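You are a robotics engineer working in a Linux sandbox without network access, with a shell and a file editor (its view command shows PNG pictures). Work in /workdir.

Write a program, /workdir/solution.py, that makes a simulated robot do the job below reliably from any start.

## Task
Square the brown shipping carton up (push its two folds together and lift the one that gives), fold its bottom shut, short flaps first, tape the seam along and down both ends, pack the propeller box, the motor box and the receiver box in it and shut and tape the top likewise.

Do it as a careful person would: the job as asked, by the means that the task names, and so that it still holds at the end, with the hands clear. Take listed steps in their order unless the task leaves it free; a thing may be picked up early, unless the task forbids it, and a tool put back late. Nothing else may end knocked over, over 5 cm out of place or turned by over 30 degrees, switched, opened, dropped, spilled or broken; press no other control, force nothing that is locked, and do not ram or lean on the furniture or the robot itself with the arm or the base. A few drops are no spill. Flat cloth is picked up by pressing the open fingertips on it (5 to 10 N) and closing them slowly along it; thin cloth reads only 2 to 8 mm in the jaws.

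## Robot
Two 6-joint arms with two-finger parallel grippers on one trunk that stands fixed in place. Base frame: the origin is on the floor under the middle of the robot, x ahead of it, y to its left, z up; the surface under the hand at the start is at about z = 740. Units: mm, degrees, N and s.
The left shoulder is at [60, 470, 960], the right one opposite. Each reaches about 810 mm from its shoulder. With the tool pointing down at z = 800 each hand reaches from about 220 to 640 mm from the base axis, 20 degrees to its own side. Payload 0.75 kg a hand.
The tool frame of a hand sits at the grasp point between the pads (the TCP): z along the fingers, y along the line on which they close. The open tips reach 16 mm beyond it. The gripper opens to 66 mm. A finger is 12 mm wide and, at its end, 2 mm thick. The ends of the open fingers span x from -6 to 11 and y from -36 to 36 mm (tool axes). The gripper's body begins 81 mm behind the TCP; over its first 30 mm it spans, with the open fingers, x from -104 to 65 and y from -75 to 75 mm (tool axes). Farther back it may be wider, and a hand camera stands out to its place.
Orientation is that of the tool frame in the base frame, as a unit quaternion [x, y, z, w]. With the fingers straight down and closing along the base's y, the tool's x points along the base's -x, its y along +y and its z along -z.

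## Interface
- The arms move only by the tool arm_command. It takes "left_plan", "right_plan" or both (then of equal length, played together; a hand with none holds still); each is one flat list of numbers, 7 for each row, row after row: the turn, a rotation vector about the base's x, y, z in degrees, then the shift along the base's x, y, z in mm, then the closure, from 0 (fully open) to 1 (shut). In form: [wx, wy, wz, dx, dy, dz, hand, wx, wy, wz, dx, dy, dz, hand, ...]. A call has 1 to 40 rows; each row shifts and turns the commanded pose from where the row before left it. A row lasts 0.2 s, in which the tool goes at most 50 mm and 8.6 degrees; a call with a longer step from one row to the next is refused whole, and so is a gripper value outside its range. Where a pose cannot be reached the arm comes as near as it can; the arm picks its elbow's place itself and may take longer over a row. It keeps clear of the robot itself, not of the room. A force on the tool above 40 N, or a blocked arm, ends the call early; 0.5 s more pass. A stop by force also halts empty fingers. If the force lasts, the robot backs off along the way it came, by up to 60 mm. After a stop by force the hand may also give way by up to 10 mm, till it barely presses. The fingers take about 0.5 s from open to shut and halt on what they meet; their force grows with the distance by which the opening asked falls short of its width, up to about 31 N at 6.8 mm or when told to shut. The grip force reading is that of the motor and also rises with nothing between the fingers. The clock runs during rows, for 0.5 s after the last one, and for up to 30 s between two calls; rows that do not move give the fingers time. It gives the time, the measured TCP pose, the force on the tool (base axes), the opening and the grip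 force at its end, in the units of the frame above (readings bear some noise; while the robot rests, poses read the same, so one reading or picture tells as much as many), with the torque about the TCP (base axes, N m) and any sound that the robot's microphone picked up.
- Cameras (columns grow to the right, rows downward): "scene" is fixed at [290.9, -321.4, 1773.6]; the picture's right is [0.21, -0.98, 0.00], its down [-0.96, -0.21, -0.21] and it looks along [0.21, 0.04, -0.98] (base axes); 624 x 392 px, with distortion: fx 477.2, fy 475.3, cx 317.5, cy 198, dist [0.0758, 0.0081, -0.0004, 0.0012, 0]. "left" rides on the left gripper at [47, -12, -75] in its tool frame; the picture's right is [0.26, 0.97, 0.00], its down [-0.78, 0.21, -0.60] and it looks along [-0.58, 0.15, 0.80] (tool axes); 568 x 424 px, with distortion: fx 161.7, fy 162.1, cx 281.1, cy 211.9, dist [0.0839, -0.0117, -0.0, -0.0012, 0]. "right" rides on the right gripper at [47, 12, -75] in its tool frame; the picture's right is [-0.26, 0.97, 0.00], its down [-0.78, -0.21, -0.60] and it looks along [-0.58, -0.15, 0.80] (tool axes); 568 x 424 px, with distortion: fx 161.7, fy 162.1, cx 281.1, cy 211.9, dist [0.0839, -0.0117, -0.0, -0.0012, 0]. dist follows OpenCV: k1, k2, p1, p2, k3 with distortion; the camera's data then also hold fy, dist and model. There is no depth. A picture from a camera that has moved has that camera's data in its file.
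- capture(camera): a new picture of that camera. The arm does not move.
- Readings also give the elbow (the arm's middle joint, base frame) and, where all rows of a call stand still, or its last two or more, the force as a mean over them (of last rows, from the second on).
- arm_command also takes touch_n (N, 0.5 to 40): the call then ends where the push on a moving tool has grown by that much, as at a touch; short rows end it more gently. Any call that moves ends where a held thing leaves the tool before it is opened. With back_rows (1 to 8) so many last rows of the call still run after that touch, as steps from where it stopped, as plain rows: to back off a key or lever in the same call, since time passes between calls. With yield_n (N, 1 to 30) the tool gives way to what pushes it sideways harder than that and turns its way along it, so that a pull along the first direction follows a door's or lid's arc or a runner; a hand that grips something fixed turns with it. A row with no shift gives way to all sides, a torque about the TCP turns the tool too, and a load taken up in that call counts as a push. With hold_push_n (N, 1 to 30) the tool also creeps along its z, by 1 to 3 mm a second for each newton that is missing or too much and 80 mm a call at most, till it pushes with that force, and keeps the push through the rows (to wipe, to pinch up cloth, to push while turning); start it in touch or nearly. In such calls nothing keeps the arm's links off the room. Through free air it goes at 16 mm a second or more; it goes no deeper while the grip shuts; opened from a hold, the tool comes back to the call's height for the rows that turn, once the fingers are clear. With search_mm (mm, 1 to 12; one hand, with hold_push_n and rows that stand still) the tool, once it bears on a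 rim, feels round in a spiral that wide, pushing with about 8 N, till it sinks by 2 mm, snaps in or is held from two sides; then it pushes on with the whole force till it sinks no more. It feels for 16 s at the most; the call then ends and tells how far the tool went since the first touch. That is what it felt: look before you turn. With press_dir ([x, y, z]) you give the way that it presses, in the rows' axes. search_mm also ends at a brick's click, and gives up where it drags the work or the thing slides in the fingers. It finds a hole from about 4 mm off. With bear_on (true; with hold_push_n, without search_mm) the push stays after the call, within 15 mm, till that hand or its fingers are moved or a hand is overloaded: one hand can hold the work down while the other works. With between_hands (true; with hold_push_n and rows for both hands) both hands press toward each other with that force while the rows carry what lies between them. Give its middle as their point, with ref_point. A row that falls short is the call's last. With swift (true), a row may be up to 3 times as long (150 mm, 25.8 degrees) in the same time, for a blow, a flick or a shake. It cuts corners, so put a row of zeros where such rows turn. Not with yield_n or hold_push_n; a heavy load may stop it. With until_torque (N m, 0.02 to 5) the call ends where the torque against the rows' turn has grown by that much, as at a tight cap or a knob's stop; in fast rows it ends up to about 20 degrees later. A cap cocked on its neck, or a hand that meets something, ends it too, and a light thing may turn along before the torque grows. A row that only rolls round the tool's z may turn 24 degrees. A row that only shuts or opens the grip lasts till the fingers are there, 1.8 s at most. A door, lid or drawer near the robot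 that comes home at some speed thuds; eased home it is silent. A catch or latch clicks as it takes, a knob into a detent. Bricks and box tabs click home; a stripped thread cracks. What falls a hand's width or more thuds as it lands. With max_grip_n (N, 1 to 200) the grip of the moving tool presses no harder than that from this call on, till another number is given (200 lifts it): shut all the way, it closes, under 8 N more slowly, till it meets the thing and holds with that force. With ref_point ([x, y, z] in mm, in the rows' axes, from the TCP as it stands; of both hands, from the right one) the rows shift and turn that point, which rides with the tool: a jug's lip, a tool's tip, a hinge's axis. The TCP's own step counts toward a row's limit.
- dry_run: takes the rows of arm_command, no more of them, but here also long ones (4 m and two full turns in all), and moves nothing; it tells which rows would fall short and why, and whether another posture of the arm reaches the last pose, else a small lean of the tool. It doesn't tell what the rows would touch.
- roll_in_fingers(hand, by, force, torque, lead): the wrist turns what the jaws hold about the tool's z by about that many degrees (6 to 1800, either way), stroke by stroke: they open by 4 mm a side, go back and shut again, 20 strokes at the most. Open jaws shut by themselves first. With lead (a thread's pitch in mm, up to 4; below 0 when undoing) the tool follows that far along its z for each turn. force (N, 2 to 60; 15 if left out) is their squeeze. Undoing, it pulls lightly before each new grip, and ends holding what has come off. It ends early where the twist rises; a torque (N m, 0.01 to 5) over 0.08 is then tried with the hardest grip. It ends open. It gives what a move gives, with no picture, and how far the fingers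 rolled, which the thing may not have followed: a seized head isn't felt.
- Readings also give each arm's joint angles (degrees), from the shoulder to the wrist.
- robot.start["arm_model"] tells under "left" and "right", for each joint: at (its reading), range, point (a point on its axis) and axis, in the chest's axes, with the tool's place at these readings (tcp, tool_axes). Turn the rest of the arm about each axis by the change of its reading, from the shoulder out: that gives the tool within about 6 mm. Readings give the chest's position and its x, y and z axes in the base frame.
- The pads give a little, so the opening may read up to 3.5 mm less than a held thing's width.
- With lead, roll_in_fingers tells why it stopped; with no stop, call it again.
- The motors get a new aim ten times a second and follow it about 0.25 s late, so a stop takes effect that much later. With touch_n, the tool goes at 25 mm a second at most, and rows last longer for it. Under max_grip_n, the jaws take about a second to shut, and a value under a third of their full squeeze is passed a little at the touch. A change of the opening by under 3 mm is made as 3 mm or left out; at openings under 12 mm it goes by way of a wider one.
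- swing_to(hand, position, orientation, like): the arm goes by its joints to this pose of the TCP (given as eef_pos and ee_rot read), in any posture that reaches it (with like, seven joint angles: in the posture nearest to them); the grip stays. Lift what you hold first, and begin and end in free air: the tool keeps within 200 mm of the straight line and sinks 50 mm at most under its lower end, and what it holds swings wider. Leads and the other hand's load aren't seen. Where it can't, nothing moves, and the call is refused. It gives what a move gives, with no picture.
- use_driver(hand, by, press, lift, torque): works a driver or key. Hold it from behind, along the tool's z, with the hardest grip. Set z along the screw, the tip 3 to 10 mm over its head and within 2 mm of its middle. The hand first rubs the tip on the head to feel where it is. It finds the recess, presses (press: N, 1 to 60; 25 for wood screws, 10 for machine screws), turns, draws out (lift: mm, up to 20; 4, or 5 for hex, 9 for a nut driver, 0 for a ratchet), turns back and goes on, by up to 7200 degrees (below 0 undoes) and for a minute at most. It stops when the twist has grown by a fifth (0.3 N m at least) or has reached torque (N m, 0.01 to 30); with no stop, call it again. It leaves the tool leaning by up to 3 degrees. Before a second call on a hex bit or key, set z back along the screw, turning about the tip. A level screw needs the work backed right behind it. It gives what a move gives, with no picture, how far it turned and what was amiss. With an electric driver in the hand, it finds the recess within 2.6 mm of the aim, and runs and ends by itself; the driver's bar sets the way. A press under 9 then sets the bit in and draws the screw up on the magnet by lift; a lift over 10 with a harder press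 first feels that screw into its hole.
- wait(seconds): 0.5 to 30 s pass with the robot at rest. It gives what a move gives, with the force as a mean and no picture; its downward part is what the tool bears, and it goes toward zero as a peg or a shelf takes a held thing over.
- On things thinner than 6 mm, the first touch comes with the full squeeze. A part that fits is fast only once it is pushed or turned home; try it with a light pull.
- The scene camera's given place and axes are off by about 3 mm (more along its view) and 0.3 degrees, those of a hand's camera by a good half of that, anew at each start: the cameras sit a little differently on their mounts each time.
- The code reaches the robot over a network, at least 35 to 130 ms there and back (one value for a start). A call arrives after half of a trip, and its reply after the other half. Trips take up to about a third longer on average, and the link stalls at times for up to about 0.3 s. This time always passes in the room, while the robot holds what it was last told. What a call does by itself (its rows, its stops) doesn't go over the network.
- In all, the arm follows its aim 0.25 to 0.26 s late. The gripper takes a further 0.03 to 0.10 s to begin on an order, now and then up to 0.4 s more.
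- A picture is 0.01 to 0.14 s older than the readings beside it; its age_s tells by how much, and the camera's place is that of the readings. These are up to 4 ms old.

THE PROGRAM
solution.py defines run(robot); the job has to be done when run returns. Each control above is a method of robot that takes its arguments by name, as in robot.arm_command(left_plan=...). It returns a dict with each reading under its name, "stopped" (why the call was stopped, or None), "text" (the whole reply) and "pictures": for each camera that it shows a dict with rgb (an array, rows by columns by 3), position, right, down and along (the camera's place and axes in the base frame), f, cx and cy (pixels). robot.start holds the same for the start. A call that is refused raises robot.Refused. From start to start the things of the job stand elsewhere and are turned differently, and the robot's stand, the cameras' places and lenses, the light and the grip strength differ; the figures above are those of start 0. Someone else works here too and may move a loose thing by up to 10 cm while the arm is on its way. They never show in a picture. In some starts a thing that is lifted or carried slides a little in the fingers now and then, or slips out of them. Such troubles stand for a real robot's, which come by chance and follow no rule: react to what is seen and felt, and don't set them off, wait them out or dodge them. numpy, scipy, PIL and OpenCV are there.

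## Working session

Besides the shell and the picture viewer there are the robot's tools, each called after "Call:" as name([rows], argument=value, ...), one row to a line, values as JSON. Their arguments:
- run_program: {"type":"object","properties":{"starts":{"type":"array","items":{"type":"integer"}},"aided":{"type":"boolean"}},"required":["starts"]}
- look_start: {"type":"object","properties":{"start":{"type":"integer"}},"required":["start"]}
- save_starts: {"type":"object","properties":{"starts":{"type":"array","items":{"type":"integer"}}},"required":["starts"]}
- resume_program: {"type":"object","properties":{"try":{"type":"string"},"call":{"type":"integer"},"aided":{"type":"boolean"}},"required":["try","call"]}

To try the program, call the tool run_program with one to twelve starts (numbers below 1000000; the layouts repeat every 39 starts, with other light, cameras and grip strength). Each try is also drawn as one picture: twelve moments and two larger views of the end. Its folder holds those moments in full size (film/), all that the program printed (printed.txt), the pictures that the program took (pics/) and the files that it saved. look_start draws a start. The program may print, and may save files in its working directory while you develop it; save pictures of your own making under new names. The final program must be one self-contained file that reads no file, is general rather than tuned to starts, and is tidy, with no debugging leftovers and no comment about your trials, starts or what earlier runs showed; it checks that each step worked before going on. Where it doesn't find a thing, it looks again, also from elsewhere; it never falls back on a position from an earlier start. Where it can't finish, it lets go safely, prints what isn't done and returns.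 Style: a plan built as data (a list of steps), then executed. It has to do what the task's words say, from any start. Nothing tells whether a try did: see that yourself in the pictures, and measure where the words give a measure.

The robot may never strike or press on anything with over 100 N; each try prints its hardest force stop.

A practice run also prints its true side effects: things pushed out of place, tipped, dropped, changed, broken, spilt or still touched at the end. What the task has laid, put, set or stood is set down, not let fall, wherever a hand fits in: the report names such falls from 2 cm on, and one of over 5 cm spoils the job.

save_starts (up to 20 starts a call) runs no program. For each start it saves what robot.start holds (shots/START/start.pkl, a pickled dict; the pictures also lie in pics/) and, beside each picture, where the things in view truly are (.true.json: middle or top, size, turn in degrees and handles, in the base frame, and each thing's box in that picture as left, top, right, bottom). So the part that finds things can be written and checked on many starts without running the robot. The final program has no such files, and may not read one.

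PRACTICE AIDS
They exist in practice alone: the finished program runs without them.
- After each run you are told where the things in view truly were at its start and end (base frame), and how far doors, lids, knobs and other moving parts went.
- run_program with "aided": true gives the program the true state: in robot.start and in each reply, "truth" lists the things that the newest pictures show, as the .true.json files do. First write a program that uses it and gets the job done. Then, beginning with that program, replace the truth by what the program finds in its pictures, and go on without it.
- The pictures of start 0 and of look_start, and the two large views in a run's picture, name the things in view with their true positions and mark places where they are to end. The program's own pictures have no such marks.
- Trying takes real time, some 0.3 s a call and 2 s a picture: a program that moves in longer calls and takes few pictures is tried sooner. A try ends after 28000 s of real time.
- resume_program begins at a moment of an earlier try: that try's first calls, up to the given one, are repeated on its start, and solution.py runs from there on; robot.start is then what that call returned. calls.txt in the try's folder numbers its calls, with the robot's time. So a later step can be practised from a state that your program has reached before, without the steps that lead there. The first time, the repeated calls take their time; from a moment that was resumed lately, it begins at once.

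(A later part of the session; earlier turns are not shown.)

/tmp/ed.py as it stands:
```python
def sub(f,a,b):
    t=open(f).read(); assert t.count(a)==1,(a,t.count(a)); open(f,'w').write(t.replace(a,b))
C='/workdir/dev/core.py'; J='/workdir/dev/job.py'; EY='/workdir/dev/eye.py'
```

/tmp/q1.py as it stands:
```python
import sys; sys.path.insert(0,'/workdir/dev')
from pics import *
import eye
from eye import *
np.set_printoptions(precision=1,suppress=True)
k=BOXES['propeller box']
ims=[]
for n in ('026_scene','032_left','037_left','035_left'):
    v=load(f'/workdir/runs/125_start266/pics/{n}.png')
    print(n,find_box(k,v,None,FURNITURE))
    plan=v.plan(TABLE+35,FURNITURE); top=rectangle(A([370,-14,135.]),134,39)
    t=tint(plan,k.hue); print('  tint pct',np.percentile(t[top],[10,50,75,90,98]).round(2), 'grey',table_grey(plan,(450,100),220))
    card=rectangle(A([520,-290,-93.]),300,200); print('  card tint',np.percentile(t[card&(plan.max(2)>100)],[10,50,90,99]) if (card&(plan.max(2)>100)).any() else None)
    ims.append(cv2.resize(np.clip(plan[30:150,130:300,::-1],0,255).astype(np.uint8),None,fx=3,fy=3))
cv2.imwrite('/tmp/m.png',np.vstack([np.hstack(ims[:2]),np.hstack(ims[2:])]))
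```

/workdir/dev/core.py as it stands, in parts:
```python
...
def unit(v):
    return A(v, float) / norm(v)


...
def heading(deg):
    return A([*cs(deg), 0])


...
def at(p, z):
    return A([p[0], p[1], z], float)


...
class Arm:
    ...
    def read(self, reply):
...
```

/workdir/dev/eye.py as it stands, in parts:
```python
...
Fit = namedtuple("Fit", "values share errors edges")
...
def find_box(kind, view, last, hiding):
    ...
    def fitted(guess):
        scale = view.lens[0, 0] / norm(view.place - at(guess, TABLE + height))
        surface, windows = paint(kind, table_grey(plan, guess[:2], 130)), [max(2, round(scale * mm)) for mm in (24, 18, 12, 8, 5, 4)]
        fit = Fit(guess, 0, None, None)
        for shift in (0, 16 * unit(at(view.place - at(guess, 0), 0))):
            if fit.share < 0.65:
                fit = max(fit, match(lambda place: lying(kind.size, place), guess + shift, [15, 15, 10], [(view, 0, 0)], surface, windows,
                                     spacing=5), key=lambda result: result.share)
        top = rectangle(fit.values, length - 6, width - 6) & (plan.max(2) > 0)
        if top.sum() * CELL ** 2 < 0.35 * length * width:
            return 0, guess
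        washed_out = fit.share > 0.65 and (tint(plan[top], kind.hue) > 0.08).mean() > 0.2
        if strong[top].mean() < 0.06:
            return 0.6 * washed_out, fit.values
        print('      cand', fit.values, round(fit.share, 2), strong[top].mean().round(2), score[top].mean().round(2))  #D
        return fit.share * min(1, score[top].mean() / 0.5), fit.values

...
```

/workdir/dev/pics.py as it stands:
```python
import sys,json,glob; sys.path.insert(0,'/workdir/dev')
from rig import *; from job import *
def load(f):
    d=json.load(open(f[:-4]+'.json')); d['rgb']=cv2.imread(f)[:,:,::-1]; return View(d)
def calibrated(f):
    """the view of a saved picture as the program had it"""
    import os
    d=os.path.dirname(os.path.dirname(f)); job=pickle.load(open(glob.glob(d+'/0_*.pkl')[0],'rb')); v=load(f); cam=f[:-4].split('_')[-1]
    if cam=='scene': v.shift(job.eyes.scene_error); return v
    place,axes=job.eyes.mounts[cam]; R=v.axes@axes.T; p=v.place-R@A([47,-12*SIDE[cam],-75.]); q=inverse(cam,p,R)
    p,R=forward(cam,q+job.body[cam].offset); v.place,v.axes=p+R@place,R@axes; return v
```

```bash
cd /workdir; sed -n 277,730p dev/job.py
```

```text
class Job:
    """What is known of the scene, the steps of the work and their checks."""

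    def __init__(self, robot):
        self.robot, self.body = robot, Body(robot)
        self.eyes = Eyes(robot, self.body)
        self.rest = {hand: resting_pose(hand, A(robot.start["pictures"]["scene"]["position"])) for hand in HANDS}
        self.flat = self.carton = self.gun = self.leaflet = None  # where the things were last seen
        self.boxes, self.kinds = {}, dict(BOXES)  # where the boxes lie, and which way up
        self.parked, self.fallen = set(), set()
        self.loads = {hand: [] for hand in HANDS}  # the solids that each hand carries, in its axes
        self.held = self.put = self.gun_home = self.way_back = self.edges = self.top = None
        self.upright = self.stroked = self.handled = False
        self.tilt = 0  # of the gun about its length: 90 or -90 while it stands on edge, 180 while it lies overturned
        self.ahead, self.nudged, self.drift, self.rips, self.slip = 0, 0, 0, 0, np.zeros(6)

    def station(self, name):
        place, drift = STATIONS[name]
        place = place + self.ahead * A([*drift, 0])
        if self.carton is not None:
            place[2] = self.carton[2] + wrap(place[2] - self.carton[2])
        return place

    def rim_middle(self):
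        return at(self.carton, TABLE + 2 * HINGE_LONG + (0 if self.upright else FLAP))

    def fixtures(self):
        return FURNITURE if self.leaflet is None else np.concatenate([FURNITURE, leaflet(self.leaflet)])

    def obstacles(self, but=None):
        parts = [self.fixtures()]
        if self.flat is not None:
            parts.append(blank(self.flat) if self.carton is None else standing(self.carton, self.upright))
        parts += [lying(self.kinds[name].size, place) for name, place in self.boxes.items() if name != but]
        if self.gun is not None and not self.loads["right"]:
            axes = turn(Z * self.gun[2]) @ turn(-20 * (self.tilt < 0) * Y) @ turn(X * self.tilt)
            parts.append(placed(GUN, at(self.gun, GUN_HEIGHT + 20 * abs(axes[2, 1])), axes))
        return np.concatenate(parts)

    def travel(self, within=9, **goals):
        """Take the hands to far poses, one after the other, round whatever is in the way."""
        body = self.body
        for hand, (p, R, *rest) in goals.items():
            other = HANDS[hand == "left"]
            solids = np.concatenate([self.obstacles(), limb(other, body[other].q, self.loads[other])])
            way = route(hand, body[hand].aim, body[hand].solve(p, R, None), self.loads[hand], solids)
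            body.go(**{hand: [(*forward(hand, q), *rest[:1]) for q in way]}, by_joints=True, within=within)

    def arms(self, view):
        """The solids of the arms that may stand in a camera's way."""
        return np.concatenate([whole_arm(hand, arm.q, self.loads[hand]) for hand, arm in self.body.arms.items()
                               if norm(arm.p - view.place) > 120])

    def glimpse(self, least):
        """The carton as the scene camera shows it past the arms; None if it doesn't fit or less than this share is in sight."""
        view = self.eyes.look()
        arms = self.arms(view)
        in_sight = (entry(arms, view.place, skin(standing(self.carton, self.upright), 40) - view.place) > 1).mean()
        fit = match_carton(view, self.carton, CARTON_DOUBT, self.upright, arms)
        print('    glimpse', fit.values[:4] - self.carton[:4], round(fit.share, 2), round(in_sight, 2))  #D
        return fit.values if fit.share > 0.5 and in_sight > least else None

    def approach(self, within=9, **goals):
        """Take the hands to the carton, and make sure that it is still there when they arrive."""
        place = self.carton
        self.travel(within, **goals)
        seen = self.glimpse(0)
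        if seen is None or apart(seen, place) > 14:
            self.withdraw(*goals)
            if apart(self.see_carton(), place) > 12:
                raise Trouble("the carton has been moved")
            self.travel(within, **goals)

    def withdraw(self, *hands):
        """Take hands out of the way and out of the scene camera's view."""
        self.travel(**{hand: self.rest[hand] for hand in hands if not self.resting(hand)}, within=99)

    def resting(self, hand):
        return norm(self.body[hand].p - self.rest[hand][0]) < 40

    def recover(self):
        """After trouble: ease off, get clear, set down whatever is still held, and fetch the gun if it has fallen."""
        body = self.body
        for hand in HANDS:
            arm = body[hand]
            if arm.width < 12:
                if hand == "left" and self.loads[hand]:
                    self.fallen.add(self.held[0])
                self.unload(hand)
            if self.resting(hand):
                continue
            grip = None if self.loads[hand] else max(0, 1 - (arm.width + 22) / SPAN)
            ways = [(arm.p, arm.R, grip, NO_PUSH)], [(arm.p + 50 * Z - 25 * arm.R[:, 2],)], [(arm.p + 50 * Z,)]
            for way in ways:
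                with suppress(Trouble):
                    body.move(**{hand: way}, speed=12, hold=2)
                    if way is not ways[0]:
                        break
        if self.loads["left"]:
            self.set_down()
        if self.loads["right"]:
            self.return_gun()
        self.withdraw(*HANDS)
        if self.handled:
            self.tidy_up()
            self.withdraw("right")

    def unload(self, hand):
        self.loads[hand], self.body[hand].weight, self.body[hand].point = [], (NO_PUSH, NO_PUSH), NO_PUSH

    # ------------------------------------------------------------ looking

    def views(self, first, hand, places):
        """Pictures to search in, each taken only if the ones before didn't do: from where a hand is, then from elsewhere."""
        if first:
            yield self.eyes.look(first)
        self.withdraw(*(h for h in HANDS if not self.loads[h] and not self.body[h].push.any()))
        yield self.eyes.look()
        for place in places:
            try:
                self.travel(**{hand: lookout(*place)}, within=99)
            except Trouble:
                continue
            yield self.eyes.look(hand)

    def see_blank(self):
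        for view in self.views(None, "right", CARTON_LOOKOUTS):
            place = find_blank(view)
            print('   blank', place, self.robot.truth.get('c', {}).get('centre'), self.robot.truth.get('c', {}).get('yaw'))  #D
            if place is not None:
                self.flat = place
                return place
        raise Trouble("the flat carton is not in sight")

    def see_carton(self, spread=CARTON_DOUBT):
        for view in self.views(None, "right", CARTON_LOOKOUTS):
            fit = find_carton(view, self.carton, spread, self.upright, self.arms(view))
            print('   carton', fit.values, round(fit.share, 2))  #D
            if fit.share > 0.5:
                self.carton = fit.values
                return fit.values
        raise Trouble("the carton does not stand as it should")

    def see_box(self, name, hand, *first):
        kinds = [self.kinds[name], tipped(self.kinds[name])] if name in self.fallen else [self.kinds[name]]
        for view in chain(first, self.views(hand, "left", BOX_LOOKOUTS)):
            fits = [(*find_box(kind, view, self.boxes.get(name), self.fixtures()), kind) for kind in kinds]
            share, place, kind = max(fits, key=lambda fit: fit[0])
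            print('   box', name, place, [self.robot.truth.get(name, {}).get(k) for k in ('centre', 'yaw')], [(round(f[0], 2), f[2].size) for f in fits])  #D
            if share > 0.5:
                self.boxes[name], self.kinds[name] = place, kind
                return place
        raise Trouble(f"the {name} is not in sight")

    def sight_gun(self, views):
        """The gun's place and tilt."""
        searched = []
        for view in views:
            searched.append(view)
            for tilt, find, least in ((0, find_gun, 0.5), (180, find_overturned_gun, 0.4)):
                place, share = find(view)
                print('   gun', tilt, place, round(share, 2), [self.robot.truth.get('red tape gun', {}).get(k) for k in ('centre', 'yaw', 'tilt')])  #D
                if share > least:
                    return place, tilt
        print('   gun 90', [find_gun_on_edge(view) for view in searched if not self.robot.fake])  #D
        place, share = max(map(find_gun_on_edge, searched), key=lambda fit: fit[1])
        if share < 0.4:
            raise Trouble("the tape gun is not in sight")
        return place, 90 * plate_side(searched, place)

    def see_gun(self, hand, *first):
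        place, self.tilt = self.sight_gun(chain(first, self.views(hand, "right", GUN_LOOKOUTS)))
        if self.gun is None or not (self.tilt or self.handled or apart(place, self.gun) < 40):
            self.gun_home = place  # someone else has put it there
        self.gun, self.handled = place, False
        return place

    def calibrate(self):
        """Show the flat carton to all cameras, to learn how far the readings of the joints are off."""
        body, eyes = self.body, self.eyes
        body.go(**self.rest, by_joints=True, within=99)
        flat, scene = self.see_blank(), eyes.look()
        middle = at(flat, TABLE) + SHORT / 2 * heading(flat[2])
        shots = {hand: [] for hand in HANDS}
        for left, right in zip(*(survey_poses(hand, middle, eyes.mounts[hand][1][:, 2]) for hand in HANDS)):
            body.go(left=left, right=right, by_joints=True, within=99)
            for hand in HANDS:
                shots[hand].append((eyes.look(hand), body[hand].q))
        eyes.calibrate(scene, shots, flat)

    def survey(self):
        body, eyes = self.body, self.eyes
        body.go(left=lookout(*BOX_LOOKOUTS[0]), right=lookout(*GUN_LOOKOUTS[0]), by_joints=True, within=99)
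        left, right = eyes.look("left"), eyes.look("right")
        body.go(**self.rest, by_joints=True, within=99)
        scene = eyes.look()
        near, side = np.transpose([table_edges(view) for view in (scene, left, right)])
        self.edges, self.leaflet = (np.median(near), min(side[:2])), find_leaflet(scene)
        self.ahead = np.clip(self.edges[0] - 260, 0, 40)
        print('   edges', near, side, 'leaflet', self.leaflet)  #D
        self.see_blank()
        self.see_gun(None, right, scene)
        for name in BOXES:
            self.see_box(name, None, scene, left)

    def cramped(self):
        """By how much the leaflet's foot stands nearer than the flat carton's far edge will lie."""
        if self.leaflet is None:
            return 0
        foot = at(self.leaflet, 0) + np.outer(np.linspace(-215, 215, 44), heading(self.leaflet[2]))
        return max(0, STATIONS["flat"][0][0] + self.ahead + 144 - foot[foot[:, 1] > -260, 0].min(initial=999))

    def make_room(self):
        """Ease the leaflet back, by well under 5 cm and only once, where it leaves too little room."""
        body, way = self.body, min(self.cramped() - 8, NUDGE - self.nudged)
        if way > 6:
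            back = heading(self.leaflet[2] + 90)
            p, R, grip = pressing(at(self.leaflet, TABLE + 22) + 12 * back, self.leaflet[2] + 90, 20)
            self.travel(right=(p - 20 * back + 40 * Z, R, grip), within=5)
            body.go(right=(p - 12 * back,), speed=12)
            self.nudged, self.leaflet = self.nudged + way, self.leaflet + way * back
            body.move(right=(p + way * back,), speed=5)
            body.move(right=body.shift("right", 40 * Z - 20 * back), speed=15)
            self.withdraw("right")
            seen = find_leaflet(self.eyes.look())
            print('   leaflet', self.leaflet, seen, self.robot.truth.get('leaflet'))  #D
            if seen is not None:
                self.leaflet = seen

    def roomy(self):
        return self.cramped() < 55

    # ------------------------------------------------------------ boxes

    def draw_near(self, name):
        """Drag a box that lies too far off to be lifted."""
        body, size, place = self.body, self.kinds[name].size, self.boxes[name]
        solids, away = self.obstacles(name), at(place, 960) - SHOULDER["left"]
        others, options = skin(solids[2:]), []
        for hand in HANDS:
            for first, last, grip, pull, merit in drags(hand, size, place):
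                gain, free = norm(away) - norm(away + pull), min(room(hand, *first, solids), room(hand, *last, solids), 10)
                if gain > 30 and free > 1:
                    crowded = max(0, 15 - distance(others, lying(size, place + pull)))
                    options.append((free + merit + gain / 15 - crowded, hand, first, last, grip, pull))
        if not options:
            raise Trouble(f"the {name} is out of reach")
        _, hand, (p, R), (end, end_axes), grip, pull = max(options, key=lambda option: option[0])
        print('   drag', hand, _, grip, pull)  #D
        self.travel(**{hand: (p + 60 * Z, R, 0)}, within=5)
        seen = self.see_box(name, hand)
        if apart(place, seen, 180) < 20:
            off = at(seen - place, 0)
            if norm(body[hand].p - p) > 80:
                self.travel(**{hand: (p + 60 * Z, R, 0)}, within=5)
            body.go(**{hand: (p + off + 28 * Z, R, grip)}, speed=15, within=2)
            body.go(**{hand: (p + off,)}, speed=8, within=4)
            body.move(**{hand: (None, None, grip or 1)}, hold=2)
            body.move(**{hand: (end + off, end_axes)}, speed=12)
            body.move(**{hand: body.shift(hand, -0.1 * pull if grip else 0, grip)}, hold=2)
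            body.move(**{hand: body.shift(hand, 60 * Z)}, speed=15)
            self.boxes[name] = seen + pull
            self.withdraw(hand)
            self.see_box(name, None)

    def grip_for(self, name, grips):
        """The best of these grips that the left hand can get on a box as it lies: yaw, lean and where along it. Or None."""
        place, size, solids = self.boxes[name], self.kinds[name].size, self.obstacles(name)
        worth, *grip = max((min(room("left", *box_grip(at(place, TABLE), yaw, size, *grip), solids), 14) - rank, yaw, *grip)
                           for yaw in (place[2], place[2] + 180) for rank, grip in enumerate(grips))
        return grip if worth > 3 and (grips is PLAIN_GRIPS or size == BOXES[name].size) else None

    def pick(self, name, grips):
        """Take a box up with the left hand."""
        body = self.body
        if name not in self.boxes:
            self.see_box(name, None)
        for attempt in range(8):
            place, size, choice = self.boxes[name], self.kinds[name].size, self.grip_for(name, grips)
            if choice is None:
                (self.park if self.grip_for(name, PLAIN_GRIPS) else self.draw_near)(name)
                continue
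            yaw, *grip = choice
            p, R = box_grip(at(place, TABLE), yaw, size, *grip)
            self.travel(left=(p + 70 * Z, R, 0), within=5)
            seen = self.see_box(name, "left")
            self.fallen.discard(name)
            if size == self.kinds[name].size and apart(place, seen, 180) < 20 and (norm(body["left"].p - p) < 90 or attempt > 1):
                break
        else:
            raise Trouble(f"the left hand finds no grip on the {name}")
        foot, yaw = at(seen, TABLE), yaw + wrap(seen[2] - place[2], 180)
        p, R = box_grip(foot, yaw, size, *grip)
        if norm(body["left"].p - p) > 110:
            self.travel(left=(p + 70 * Z, R, 0))
        body.go(left=(p + 30 * Z, R), speed=18, within=2)
        body.go(left=(p,), speed=10, within=99)
        if body["left"].p[2] > p[2] + 9:
            raise Trouble(f"the fingers came down on the {name}")
        body.move(left=(None, None, 1), hold=2)
        if abs(body["left"].width + 2 - size[2]) < 3.5:
            self.kinds[name] = tipped(self.kinds[name])
            raise Trouble(f"the {name} lies on another side than it seemed")
        if abs(body["left"].width - size[1]) > 6:
            raise Trouble(f"the fingers missed the {name}")
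        self.loads["left"] = [placed(parcel(size), R.T @ (foot - p), R.T @ turn(Z * yaw))]
        self.held = name, grip, A([*seen[:2], yaw])
        del self.boxes[name]
        body.move(left=(p + 70 * Z,), speed=18)

    def lower(self, p):
        """Lower the box in the hand toward a pose, step by step. It may have slid in the fingers, and touch down early."""
        arm = self.body["left"]
        for step in np.linspace(arm.goal[0], p, math.ceil(norm(p - arm.goal[0]) / 4) + 1)[1:]:
            self.body.move(left=(step,))
            if arm.force[2] > 14:
                break
        print('    lowered', arm.force[2], round(arm.p[2] - p[2], 1))  #D

    def release(self, spare=SPAN, aside=0):
        """Let go of a box that has been set down, opening by so much more than its width, and take the hand off it."""
        body, name, width = self.body, self.held[0], self.kinds[self.held[0]].size[1]
        if body["left"].width < width - 6:
            raise Trouble(f"the {name} is no longer in the fingers")
        body.move(left=(None, None, max(0, 1 - (width + spare) / SPAN)), hold=2)
        self.unload("left")
        body.move(left=[body.shift("left", aside), body.shift("left", aside + 70 * Z)], speed=18)

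    def row(self):
        """The y from which on a box is clear of the work."""
        return min(self.edges[1] - 40, 290)

    def free_place(self, size, grips, row):
        """The nearest free place from a row on, toward the table's left end, at which a box can be held with these grips."""
        (near, side), solids = self.edges, self.obstacles()
        start, others = max(near - 10, 235), skin(solids[2:])
        places = [A([x, y, 0]) for x in np.arange(start + size[0] / 2, 680, 4) for y in np.arange(row, side - 29, 10)]
        for place in sorted(places, key=lambda place: place[0] + 4 * place[1]):
            if distance(others, lying(np.add(size, (22, 48, 0)), place)) > 2 and all(
                    room("left", *box_grip(at(place, TABLE), 0, size, *grip), solids) > 4 for grip in grips):
                return place
        return None

    def lay_flat(self):
        """Lean a box that is held on its narrow side past its balance on a free spot, and let it settle. False if there is none."""
        body, (name, grip, _), solids = self.body, self.held, self.obstacles()
        size, others, options = self.kinds[name].size, skin(solids[2:]), []
        xs, ys = np.arange(max(self.edges[0], 235) + 70, 620, 30), np.arange(60, self.edges[1] - 45, 30)
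        for place in map(A, product(xs, ys, range(-90, 91, 30))):
            if distance(others, lying(np.add(BOXES[name].size, (30, 70, 0)), place)) > 2:
                for toward in heading(place[2] + 90), heading(place[2] - 90):
                    p, R = leaning_box_grip(place, toward, size, grip)
                    options.append((min(room("left", p + step, R, solids) for step in (0, 45 * toward, 70 * Z)), place, toward, p, R))
        free, place, toward, p, R = max(options, key=lambda option: option[0], default=[0] * 5)
        print('    lay flat', free, place, toward, len(options))  #D
        if free <= 0:
            return False
        self.travel(left=(p + 65 * Z, R), within=5)
        body.go(left=(p + 30 * Z,), speed=16, within=4)
        self.lower(p)
        self.release(16, 45 * toward + 10 * Z)
        self.boxes[name], self.kinds[name] = place, BOXES[name]
        self.see_box(name, None)
        return True

    def set_down(self):
        """Park the box in the hand, ready for packing; failing that, lay it where it is easier to take, or where it was."""
        body, (name, grip, origin), size = self.body, self.held, self.kinds[self.held[0]].size
        if size != BOXES[name].size and self.lay_flat():
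            return
        wishes = (PACKING[name][0], self.row()), (PLAIN_GRIPS[0], 140)
        places = (self.free_place(size, (grip, next_grip), row) for next_grip, row in wishes)
        place = next((place for place in places if place is not None), origin)
        p, R = box_grip(at(place, TABLE), place[2], size, *grip)
        self.travel(left=(p + 65 * Z, R), within=5)
        body.go(left=(p + 30 * Z,), speed=16, within=4)
        self.lower(p)
        self.release()
        self.boxes[name] = place
        if place is not origin and place[1] >= self.row():
            self.parked.add(name)

    def park(self, name):
        for _ in range(2):
            self.parked.discard(name)
            self.pick(name, PLAIN_GRIPS)
            self.set_down()
            if name in self.parked:
                break

    def clear_table(self):
        for name in BOXES.keys() - self.boxes.keys():
            self.see_box(name, None)
        for name in sorted(BOXES.keys() - self.parked, key=lambda name: norm(at(self.boxes[name], 960) - SHOULDER["left"])):
            self.park(name)

    def table_clear(self):
        self.withdraw("left")
        for name in BOXES:
            if self.see_box(name, None)[1] < self.row() - 25:
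                self.parked.discard(name)
        return len(self.parked) == len(BOXES)

    def inside(self, step):
        """The point so far along the carton, across it and above the table, and the bearing of the carton's short walls."""
        yaw = self.carton[2] + self.carton[3]
        return at(self.carton, TABLE) + turn(Z * (yaw - 90)) @ step, yaw

    def pack(self, name):
        body, (grip, way) = self.body, PACKING[name]
        self.pick(name, [grip])
        way = [box_grip(*self.inside(step), BOXES[name].size, *grip) for step in way]
        self.approach(left=way[0], within=4)
        body.go(left=way[1], speed=16, within=2)
        self.lower(way[2][0])
        if norm(body["left"].p - way[2][0]) > 25:
            raise Trouble(f"the {name} does not go down into the carton")
        self.release(10)
        self.put = name
        body.move(left=way[0], speed=20)
        self.robot.tr()  #D

    def close_up(self):
        """Draw the motor box up to the propeller box, across the gap that was left for a finger."""
        body, way = self.body, []
        for spot, yaw in map(self.inside, CLOSE_UP):
            R = leaning(heading(yaw + 90), 30, -heading(yaw))
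            way.append((spot - R @ [10, 0, 4], R, 1 / 3))
        self.approach(left=way[0], within=4)
        body.go(left=way[1], speed=16, within=2)
        body.move(left=way[2:4], speed=4)
        along = heading(yaw - 90)
        for _ in range(6):
            short = (way[3][0] - body["left"].p) @ R[:, 0] / (along @ R[:, 0])
            print('    short', round(short, 1))  #D
            if short < 1.5:
                break
            body.move(left=body.shift("left", min(short, 3) * along), speed=2)
        else:
            raise Trouble("the motor box does not follow the fingers")
        body.move(left=way[4:], speed=16)
        self.robot.tr()  #D

    def packed(self, name):
        """Whether the box shows in the carton: by its colour or, under glare, as a patch where it was let go."""
        self.withdraw("left")
        place = self.see_carton()
        shares = (inside_shares(view, BOXES[name], place, PACKING[name][1][-1]) for view in self.views(None, "left", INSIDE_LOOKOUTS))
        return any(coloured > 0.15 or (name == self.put and covered > 0.8) for coloured, covered in shares)

    # ------------------------------------------------------------ squaring up

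    def drag(self, ways, solids):
        """Press the right hand's fingertips on a thing, and lead it along the roomiest of these ways."""
```

```bash
cd /workdir; cat > /tmp/e6.py <<'EOF'
exec(open('/tmp/ed.py').read())
sub(EY,'''        fit = Fit(guess, 0, None, None)
        for shift in (0, 16 * unit(at(view.place - at(guess, 0), 0))):
''','''        fit, across = Fit(guess, 0, None, None), heading(guess[2] + 90)
        for shift in (0, 15 * np.sign(across @ (guess - view.place)) * across):  # a side that faces the camera draws a guess to it
''')
EOF
python3 /tmp/e6.py; python3 /tmp/q1.py; time python3 /tmp/bt.py
```

```text
      cand [ 739.9 -320.5    0.3] 0.07 0.06 0.48
      cand [ 735.9 -321.4    0.5] 0.06 0.07 0.47
026_scene (np.float64(0.6), array([375.1, -11.2, 136.2]))
  tint pct [-0.   0.1  0.2  0.3  0.4] grey 162.3273
  card tint [0.2 0.3 0.3 0.3]
      cand [371.  -16.2 134.8] 0.92 0.09 0.39
      cand [422.7 -88.5 112.4] 0.15 0.11 0.53
      cand [371.  -16.1 134.8] 0.92 0.09 0.39
032_left (np.float64(0.7152066886094879), array([371. , -16.2, 134.8]))
  tint pct [-0.   0.1  0.3  0.3  0.4] grey 196.2134
  card tint [-0.  -0.   0.2  0.2]
      cand [345.3   9.3 134.9] 0.4 0.29 0.58
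      cand [351.3   3.3 134.7] 0.42 0.29 0.58
037_left (np.float64(0.4186046511627907), array([351.3,   3.3, 134.7]))
  tint pct [-0.   0.1  0.3  0.4  0.4] grey 197.74953
  card tint None
      cand [346.5   6.5 136. ] 0.25 0.08 0.32
      cand [346.5   6.5 136. ] 0.25 0.08 0.32
035_left (np.float64(0.1592917149217882), array([346.5,   6.5, 136. ]))
  tint pct [-0.   0.1  0.2  0.3  0.4] grey 193.83789
  card tint [-0.   0.   0.2  0.2]
663 bad 5 miss 2 startmiss 21 148.73948979377747
BAD 082_start0 005_left propeller box 1 1.0 [-34.9 -20.9  -2.4]   [500.1  80.1  18.6] 0.55 0.77 0.99  [497.7  79.2  18.5] 0.53 0.77 0.98
BAD 082_start34 006_left propeller box 1 1.0 [-31.8   1.3  -0.4]   [504.2  85.3  -4.4] 0.58 0.34 0.52  [504.2  85.3  -4.4] 0.58 0.34 0.52
BAD 082_start34 009_left propeller box 1 1.0 [-24.1   1.7   0. ]   [511.9  85.7  -4. ] 0.57 0.48 0.82  [503.8  86.3 176. ] 0.55 0.46 0.78
BAD /3 000_scene receiver box -1 1.0 [-13.2 -18.3  -0.3]   [533.8 176.7  79.7] 0.59 0.88 0.9  [533.8 176.7  79.7] 0.59 0.88 0.9
BAD /37 000_scene motor box -1 1.0 [ 5.   6.8 -5. ]   [385.  147.8  96. ] 0.68 0.81 0.89  [385.  147.8  96. ] 0.68 0.81 0.89
MISS 082_start38 062_left propeller box 3 1.0 None   [406.4  44.7  78. ] 0.38 0.18 0.3  [369.7  94.8  -6.2] 0.25 0.19 0.34  [369.7  94.8  -6.2] 0.25 0.19 0.34  [454.5  72.1 146.6] 0.2 0.22 0.35
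MISS 082_start38 062_left propeller box 3 1.0 None   [369.7  94.8  -6.2] 0.25 0.19 0.34  [369.7  94.8  -6.2] 0.25 0.19 0.34  [454.5  72.1 146.6] 0.2 0.22 0.35
real	2m29.298s
user	4m47.376s
sys	0m3.952s
```

```bash
cd /workdir; cat dev/sol_dev.py; cat dev/rig.py; sed -n '/^PLAN/,$p' dev/job.py; sed -n 1,12p dev/job.py; sed -n '/^PACKING/,/^def /p' dev/job.py | head -40; cat /tmp/all.sh; cat /tmp/f.py
```

```text
import sys; sys.path.insert(0,'/workdir/dev')
from rig import *
def run(robot): play(robot)
"""dev harness: logging, truth, resume, fake robot"""
import sys, os, pickle, traceback, time; sys.path.insert(0,'/workdir/dev')
import core
from core import *
import lib
np.set_printoptions(precision=1, suppress=True, linewidth=170)
def log(self,reply,plans):
    out=f"[{self.robot.n} {reply['time_s']:.0f}s] {(reply['stopped'] or '')[:60]}{','.join(self.heard)}{[(k[:22],v) for k,v in reply.items() if 'reach' in k or 'short' in k] or ''}"
    for h in plans:
        a=self[h]; i=lambda v:' '.join('%.0f'%x for x in v)
        out+=f" {h[0].upper()} p[{i(a.p)}] e[{i(a.p-a.goal[0])}] r[{i(rotvec(a.R@a.goal[1].T))}] F[{i(a.force)}] w{a.width:.0f}"
    print(out.replace('-0 ','0 ').replace('-0]','0]'))
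Body.log=log
class Count:
    def __init__(s,robot,n=0): s.r=robot; s.n=n; s.start=robot.start; s.Refused=robot.Refused; s.truth={}; s.note(s.start); s.fake=isinstance(robot,Fake)
    def note(s,r):
        for t in r.get('truth',[]) or []: s.truth[t['name'].replace('brown shipping carton','c').strip()]=t
    def __getattr__(s,k):
        if k.startswith('__'): raise AttributeError(k)
        def f(**kw):
            s.n+=1; r=getattr(s.r,k)(**kw); s.note(r)
            if k!='arm_command' and r.get('heard'): print('    HEARD',k,r['heard'])
            return r
        return f
    def __reduce__(s): return (int,(s.n,))
    def tr(s,*cams):
        if s.fake or not s.truth: return s.truth
        s.truth={}
        for c in cams or ('scene',): s.capture(camera=c)
        c=s.truth.get('c',{}); sh=lambda k:''.join(w[0] for w in k.split()).upper().replace('F','f',1) if k.startswith('front') else ''.join(w[0] for w in k.split()).upper()
        an={k[2:]:t['now'] for k,t in s.truth.items() if 'now' in t}
        print('    truth',*[c[k] for k in ('centre','yaw','tilt') if k in c],' '.join(f'{sh(k)}={v:.0f}' for k,v in sorted(an.items(),key=lambda kv:kv[0].split()[1:]+[kv[0]]) if abs(v)>1.5))
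        g=s.truth.get('red tape gun'); job=getattr(Count,'job',None)
        if g and job and g['centre'][2]>790:
            import mo,job as J; a=job.body['right']; c,G=mo.guntruth(g,a.R@J.GUN_TOOL.T); ro=c+G@J.ROLLER; loc=''
            if hasattr(job,'top'): t=heading(job.carton[2]); loc=A([t,np.cross(Z,t),Z])@(ro-job.top)
            print('    roller',ro.round(),loc,'psi %.0f'%math.degrees(math.atan2(-G[2,0],G[2,1])),'cant %.0f'%math.degrees(G[2,2]),'tcp',(G.T@(a.p-c)).round(),'slip',rotvec(G.T@a.R@J.GUN_TOOL.T).round())
        if job and job.upright and 'centre' in c:
            u=-heading(c['yaw']); v=np.cross(Z,u); mid=A(c['centre'])+86.75*v-3.4*u; u=turn(2.3*Z)@u; v=np.cross(Z,u)
            for k in ('propeller box','motor box','receiver box'):
                b=s.truth.get(k)
                if b and norm((b['centre']-mid)[:2])<90: print('    BOX',k[:4],'%.1f %.0f'%((b['centre']-mid)@u,(b['centre']-mid)@v),round(wrap(b['yaw']-c['yaw']-92.3,180)),b.get('tilt'))
        for k in s.truth:
            if not k.startswith('c') and k not in ('red tape gun','leaflet','motor box','propeller box','receiver box'): print('    ',s.truth[k])
        return s.truth
    def gun(s,p,axes,slip,share):
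        import mo,job as J; job=Count.job; t=heading(job.carton[2]); B=A([t,np.cross(Z,t),Z]); top=getattr(job,'top',Z); out='      ro %s slip %s %.2f'%((B@(p+axes@J.ROLLER-top)).round(),slip.round(),share)
        g=s.truth.pop('red tape gun',None); c=s.truth.get('c')
        if g and c and not isinstance(s.r,Fake):
            cc,G=mo.guntruth(g,axes); t=heading(c['yaw']); B=A([t,np.cross(Z,t),Z]); top=at(A(c['centre'])+86.75*B[1]*(-1 if job.upright else 1),top[2]); B=B*(-1 if job.upright else 1); B[2]=Z
            out+=' true %s psi %.0f cant %.0f'%((B@(cc+G@J.ROLLER-top)).round(),math.degrees(math.atan2(-G[2,0],G[2,1])),math.degrees(G[2,2]))
        print(out.replace('. ',' ').replace('.]',']'))
class Fake:
    Refused=KeyboardInterrupt
    def __init__(s,start):
        s.start=pickle.load(open(f'/workdir/shots/{start}/start.pkl','rb')); s.t=0
        import lay; s.start['truth']=list(lay.load(start).values())
        s.q={h:Arm(h,s.start).q for h in HANDS}; s.cmd={h:forward(h,s.q[h]-SAG) for h in HANDS}; s.w={h:66 for h in HANDS}; s.clear=None
        s.HP={h:{} for h in HANDS}
    def pts(s,h):
        w=int(s.w[h]/11+.5)*11
        if w not in s.HP[h]: s.HP[h][w]=lib.handpts(h,w)
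        p,R=forward(h,s.q[h]); P=s.HP[h][w]; return p+P@R.T,P[:,2]<-12
    def leafgap(s,P):
        import eye; j=Count.job; L=getattr(s,'leaf',None)
        if L is None: return 999
        for h in HANDS:
            if j.loads[h]: P=np.vstack([P,eye.skin(eye.placed(j.loads[h][0],*forward(h,s.q[h])),20)])
        n=-unit(L[0,3]); u=unit(L[0,1]); w=(P-L[0,0])@u; d=(P-L[0,0])@n; d=d[(w>-5)&(w<435)&(P[:,2]<1015)]
        return d.min() if len(d) else 999
    def fat(s):
        names=[f.name for f in traceback.extract_stack()]; return s.boxw() if {'pick','park','pack','set_down'}&set(names) else 23. if {'take_gun','tape','return_gun'}&set(names) else 0
    def boxw(s):
        import eye; f=sys._getframe()
        while 'name' not in f.f_locals or f.f_locals['name'] not in eye.BOXES: f=f.f_back
        return eye.BOXES[f.f_locals['name']].size[1]-2.
    def reply(s):
        r={'stopped':None,'text':'','time_s':s.t,'pictures':s.start['pictures']}
        for h in HANDS:
            p,R=forward(h,s.q[h]); j=s.q[h]*([-1,1,1,-1,1,-1] if h=='left' else 1)
            r.update({h+'_eef_pos':p,h+'_ee_rot':Rotation.from_matrix(R).as_quat(),h+'_width':max(s.w[h],3. if not s.fat() else s.fat()),h+'_wrist_force':[0,0,0],h+'_joint angles':np.insert(j,2,0)})
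        return r
    def arm_command(s,**kw):
        pl={h:A(kw[h+'_plan']).reshape(-1,7) for h in HANDS if h+'_plan' in kw}; m=[999]*4; q6={h:999 for h in pl}
        for i in range(len(next(iter(pl.values())))):
            for h,P in pl.items():
                r=P[i]; assert norm(r[:3])<8.6 and norm(r[3:6])<50,r
                p,R=s.cmd[h]; s.cmd[h]=(p+r[3:6],turn(r[:3])@R); q=inverse(h,*s.cmd[h],s.q[h]); assert q is not None
                q=q+SAG; d=q-s.q[h]; s.q[h]=s.q[h]+np.sign(d)*np.maximum(abs(d)-FRICTION,0); s.w[h]=66*(1-r[6]); q6[h]=min(q6[h],abs(q[4]))
            (a,ua),(b,ub)=s.pts('left'),s.pts('right'); both=np.vstack([a[ua],b[ub]])
            c=[lib.gap(a,b),np.maximum(both[:,0]-172,both[:,2]-835).min(),both[:,2].min()-740,s.leafgap(np.vstack([a,b]))]
            m=np.minimum(m,c); s.t+=.2
        s.t+=.6
        print('        hh %.0f plat %.0f tab %.0f thing %.0f'%tuple(m),*[f'{h[0]}{s.q[h].round().astype(int)} q6>{q6[h]:.0f}' for h in pl])
        return s.reply()
    def capture(s,camera): return s.reply()
    def wait(s,seconds): s.t+=seconds; return s.reply()
def play(robot,first=0,last=99,state=None,after=(),before=()):
    """stages first..last of the plan; extra steps are functions of the job"""
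    import job as J
    if not isinstance(robot,Fake): sys.stdout=open('log.txt','w',buffering=1)
    if state:
        job=pickle.load(open('/workdir/runs/'+state,'rb')); rb=Count(robot,job.robot); job.robot=job.body.robot=job.eyes.robot=rb
    else: rb=Count(robot); job=J.Job(rb)
    Count.job=job
    try:
        for f in before: f(job)
        for i,st in list(enumerate(J.PLAN))[first:last+1]:
            print('####',i,st.title)
            if not J.perform(job,st):
                print('FAILED',st.title)
                with suppress(Trouble): job.recover()
                return job
            if not isinstance(robot,Fake): pickle.dump(job,open(f'{i}_{rb.n}.pkl','wb'))
        for f in after: f(job)
        print('ALL DONE')
    except Exception: print('CRASH',traceback.format_exc()[-900:])
    return job
def draw(view,solids,error=np.zeros(6),found=None,sc=2):
    import eye
    im=cv2.resize(np.clip(view.rgb,0,255).astype(np.uint8)[:,:,::-1],None,fx=sc,fy=sc,interpolation=cv2.INTER_CUBIC)
    i,w,r=eye.rim(solids,4); P=np.einsum('ni,nij->nj',w,solids[i]); o=view.place+error[:3]
    ok=(eye.entry(solids,o,P-o)>0.995)&((P-o)@view.axes[:,2]>.4*norm(P-o,axis=1))
    for u in view.pixels(P[ok],error): cv2.circle(im,tuple(int(x) for x in (u+.5)*sc),0,(255,0,0),1)
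    if found is not None:
        for u in found[1]: cv2.circle(im,tuple(int(x) for x in (u+.5)*sc),2,(0,0,255),-1)
    return im
def things(path):
    import json
    d=json.load(open(path)); d=d['things'] if isinstance(d,dict) else d
    return {t['name'].replace('brown shipping carton','c').strip():t for t in d}
PLAN = [
    Stage("calibrate the arms", [(Job.calibrate,)], None),
    Stage("find the things", [(Job.survey,)], None),
    Stage("make room", [(Job.make_room,)], (Job.roomy,)),
    Stage("set the boxes aside", [(Job.clear_table,)], (Job.table_clear,)),
    Stage("open the flat carton", [(Job.place_blank,), (Job.catch_flap,), (Job.pull_open,)], (Job.stands,)),
    Stage("square the carton up", [(Job.square_up,)], (Job.square,)),
    Stage("fold the bottom's short flaps", [(Job.slide, "short flaps"), (Job.square_up,), (Job.fold_short,)], (Job.short_flaps_down,)),
    Stage("shut and tape the bottom", SEAL, (Job.sealed,)),
    Stage("turn the carton over", [(Job.turn_over,)], (Job.turned,)),
    Stage("spread the top's long flaps", [(Job.spread_flaps,)], (Job.flaps_spread,)),
    PACK["propeller box"],
    PACK["motor box"],
    Stage("push the two boxes together", [(Job.close_up,)], None),
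    PACK["receiver box"],
    Stage("fold the top's short flaps", [(Job.slide, "short flaps"), (Job.fold_short,)], (Job.short_flaps_down,)),
    Stage("shut and tape the top", SEAL, (Job.sealed,)),
    Stage("put the tape gun back and clear the hands", [(Job.tidy_up,)], (Job.tidy,)),
]
TRIES = 5


def perform(job, stage):
    """Do a stage till its check holds, TRIES times at most."""
    def call(method, *arguments):
        print('==', method.__name__, *arguments)  #D
        return method(job, *arguments)

    troubled = False
    for _ in range(TRIES):
        try:
            if troubled:
                job.recover()
                if stage.check and call(*stage.check):
                    return True
            troubled = False
            for step in stage.steps:
                call(*step)
            if not stage.check or call(*stage.check):
                return True
            print(f"{stage.title}: it did not work")
        except (Trouble, job.robot.Refused) as trouble:
            print(f"{stage.title}: {trouble}")
            troubled = True
    return False


def run(robot):
    job = Job(robot)
    for index, stage in enumerate(PLAN):
        if not perform(job, stage):
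            with suppress(Trouble, robot.Refused):
                job.recover()
            print("Not done:", "; ".join(left.title for left in PLAN[index:]))
            return
        print("Done:", stage.title)
from eye import *  #D
# ---------------------------------------------------------------- poses and ways

SIDE = {"left": 1, "right": -1}
AWAY = {hand: (A([240, 440 * SIDE[hand], 1050.0]), leaning(X, 10, Y)) for hand in HANDS}
BOX_LOOKOUTS = [(290, 190), (400, 220), (370, 60), (270, 90), (300, 330), (450, 140)]
GUN_LOOKOUTS = [(290, -570), (330, -400), (330, -700)]
CARTON_LOOKOUTS = [(270, -230), (380, -330)]
INSIDE_LOOKOUTS = [(340, 40), (300, 25)]


def lookout(x, y):
PACKING = {"propeller box": ((25, 46), [(12, 0, 205), (23, 3, 60), (23, 3, 7)]),
           "motor box": ((15, 20), [(8, -10, 205), (-38, -10, 65), (-38, -10, 7)]),
           "receiver box": ((14, 31), [(10, -20, 205), (-3, -20, 72), (-3, -20, 45)])}
CLOSE_UP = [(-30, 0, 210), (-74, 0, 75), (-74, 0, 46), (-48, 0, 46), (-58, 0, 52), (-30, 0, 210)]  # the way of the fingers' sides
PLAIN_GRIPS = [(10, 0), (0, 0), (20, 0), (30, 0), (30, -20), (40, -24)]


def apart(a, b, period=360):
echo ${S:-$(seq 0 38)} | tr " " "\n" | xargs -P2 -I{} sh -c "python3 /tmp/f.py {} $1 > /tmp/f{}.txt 2>&1"
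for s in ${S:-$(seq 0 38)}; do awk -v s=$s '/^==/{st=$2} / hh /{ if($2<hh||!n){hh=$2;hs=st}; if($4<pl||!n){pl=$4;ps=st}; if($8<th||!n){th=$8;ts=st}; n++} /^[a-z].*: |Error/{e=$0; es=st} /^\[/{t=$2} END{print s, "hh",hh,hs,"plat",pl,ps,"leaf",th,ts,t,es,e}' /tmp/f$s.txt; done | cut -c1-170
"""offline run on a layout with perfect sight: f.py start [last stage]"""
import sys; sys.path.insert(0,'/workdir/dev')
from rig import *; from job import *
import lay, job, eye
n=int(sys.argv[1]); T=lay.load(n); F=Fake(n); V=View(F.start['pictures']['scene'])
import os; rng=np.random.default_rng([n,int(os.environ.get('NOISE',0))]); SH=rng.normal(size=3)*[6,6,1]*('NOISE' in os.environ)
pl=lambda k:A([*T[k]['centre'][:2],T[k]['yaw']],float)+SH
def blank_(s):
    if s.flat is None: s.flat=pl('c') if 'c' in T else find_blank(V)
    s.withdraw(*HANDS); return s.flat
Job.see_blank=blank_
Job.see_box=lambda s,name,*v:s.boxes.setdefault(name,pl(name))
def sg(s,*v):
    if s.gun is None: s.gun=pl('red tape gun') if 'red tape gun' in T else A([460,-560,10.])
    s.gun_home=s.gun; return s.gun
Job.see_gun=sg
def fc(v,g,*a):
    g=g.copy()
    if g[3]==88: g[3]=91
    return Fit(g,1,0,0)
job.shear_seen=lambda *a:0; job.find_carton=fc; job.match_carton=fc; job.taped=lambda *a:1; job.inside_shares=lambda *a:(1,1); job.TRIES=1
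Eyes.calibrate=lambda *a:None
job.match_gun=lambda v,p,x,*a:(x,1); job.match=lambda sh,g,*a,**k:Fit(g,1,0,0)
job.table_edges=lambda v:A(eye.table_edges(V))+[float(os.environ.get('NEAR',0)),0]
if job.find_leaflet(V) is not None: F.clear=skin(leaflet(job.find_leaflet(V))[:,:]*1,16)[:0]; F.leaf=leaflet(job.find_leaflet(V))
F.clear=None
_fl=job.find_leaflet
def fl(v):
    j=Count.job
    if j.nudged: F.leaf=leaflet(j.leaflet); return j.leaflet
    return _fl(V)
job.find_leaflet=fl
play(F,0,int(sys.argv[2]) if sys.argv[2:] else 99)
```

```bash
cd /workdir; cat runs/125_start263/printed.txt | head -30; grep -n "robot.start\|start\[" dev/core.py dev/eye.py dev/job.py; head -5 runs/125_start263/calls.txt; grep -n -i "left.*tool\|thud\|slip" runs/125_start263/calls.txt | head; sed -n '/^class Arm/,/^class Body/p' dev/core.py
```

```text
Done: calibrate the arms
Done: find the things
Done: make room
Done: set the boxes aside
Done: open the flat carton
Done: square the carton up
Done: fold the bottom's short flaps
Done: shut and tape the bottom
Done: turn the carton over
Done: spread the top's long flaps
pack the propeller box: stopped in row 10 (left hand): the held thing left the tool; the commanded pose is now the measured one
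pack the propeller box: the fingers missed the propeller box
pack the propeller box: the fingers missed the propeller box
pack the propeller box: the fingers missed the propeller box
pack the propeller box: the fingers missed the propeller box
Not done: pack the propeller box; pack the motor box; push the two boxes together; pack the receiver box; fold the top's short flaps; shut and tape the top; put the tape gun back and clear the hands
dev/core.py:211:        self.arms = {hand: Arm(hand, robot.start) for hand in HANDS}
dev/eye.py:385:            view, arm = View(robot.start["pictures"][hand]), body[hand]
dev/job.py:283:        self.rest = {hand: resting_pose(hand, A(robot.start["pictures"]["scene"]["position"])) for hand in HANDS}
dev/job.py:781:        start[2] = body["right"].p[2]
dev/job.py:855:                self.approach(**self.fold_grips(start, start[2], rest, -45, width, 0), within=5)
dev/job.py:856:            body.go(**self.fold_grips(start, start[2], rest, -8, width, 0), speed=15, within=3)
dev/job.py:981:        self.approach(left=(brace[0] - 40 * across, *brace[1:3]), right=(start[0] + 25 * unit(across + Z * (back > 0)), *start[1:3]))
1 3.1 s arm_command
2 3.2 s capture
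3 3.7 s capture
4 8.8 s arm_command
5 8.9 s capture
class Arm:
    """One arm: its readings, and the rows that lead it to a pose despite sag and joint friction."""
    astray, point, weight, bent = False, NO_PUSH, (NO_PUSH, NO_PUSH), np.zeros(6)  #D

    def __init__(self, hand, reply):
        self.hand, self.offset = hand, np.zeros(6)
        self.read(reply)
        self.sag, self.side, self.bent = SAG.copy(), np.zeros(6), np.zeros(6)
        self.grip, self.push, self.point, self.weight = 0.0, NO_PUSH, NO_PUSH, (NO_PUSH, NO_PUSH)
        self.astray = False  # whether a row has fallen short, so that the commanded pose is in doubt
        self.command = forward(hand, self.q - SAG)
        self.aim, self.goal = self.q, (self.p, self.R)

    def read(self, reply):
        hand = self.hand
        self.width = reply[hand + "_width"]
        self.force = A(reply[hand + "_wrist_force"])
        joints = A(reply[hand + "_joint angles"])[[0, 1, 3, 4, 5, 6]]
        if hand == "left":
            joints = joints * [-1, 1, 1, -1, 1, -1]
        q = inverse(hand, A(reply[hand + "_eef_pos"]), Rotation.from_quat(reply[hand + "_ee_rot"]).as_matrix(), joints)
        self.q = (joints if q is None else q) + self.offset
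        self.p, self.R = forward(hand, self.q)

    def correct(self, by):
        """Take into account that the joints truly stand by this much beyond their readings."""
        self.offset, self.q, self.aim = self.offset + by, self.q + by, self.aim + by
        self.goal = self.p, self.R = forward(self.hand, self.q)

    def solve(self, p, R, near):
        q = inverse(self.hand, p, R, near)
        if q is None or (q < LIMITS[0]).any() or (q > LIMITS[1]).any():
            raise Trouble(f"the {self.hand} hand cannot reach {p.round()}")
        return q

    def line(self, q0, p, R, steps):
        """Joint angles along the straight way from q0 to a pose."""
        p0, R0 = forward(self.hand, q0)
        way = [q0]
        for t in np.arange(1, steps + 1) / steps:
            way.append(self.solve(p0 + t * (p - p0), turn(t * rotvec(R @ R0.T)) @ R0, way[-1]))
            if abs(way[-1] - way[-2]).max() > 60:
                raise Trouble(f"the {self.hand} wrist would whip round near {p.round()}")
        return way[1:]

    def row(self, q, grip, push):
        bent = give(self.hand, q, [(self.point, push), self.weight])
        loaded = q + bent
        self.side = np.clip(self.side + (loaded - self.aim - self.bent) / 0.08, -1, 1)
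        self.aim, self.bent, self.grip, self.push = q, bent, grip, push
        (p0, R0), (p, R) = self.command, forward(self.hand, loaded - self.offset - self.sag + FRICTION * self.side)
        step = np.r_[rotvec(R @ R0.T), p - p0]
        step /= max(1, norm(step[:3]) / 8.5, norm(step[3:]) / 49)
        self.command = p0 + step[3:], turn(step[:3]) @ R0
        return [*step, grip]

    def learn(self):
        """After a move through free air: take what is left of the error for sag."""
        if self.astray:
            self.command = forward(self.hand, self.q + self.bent - self.offset - self.sag + FRICTION * self.side)
            self.aim, self.astray = self.q, False
        gain = 0.5 if norm(self.p - self.goal[0]) < 6 else 0.85
        self.sag = np.clip(self.sag + gain * wrap(self.q - self.aim) * (abs(self.side) > 0.9), SAG - 1.5, SAG + 1.5)
        if abs(self.q[4]) < 15:
            self.sag[[3, 5]] = 0
        self.aim = self.q

    def halt(self):
        self.command, self.goal = forward(self.hand, self.q - self.offset), (self.p, self.R)
        self.aim, self.side, self.bent, self.push = self.q, np.zeros(6), np.zeros(6), NO_PUSH


class Body:
```

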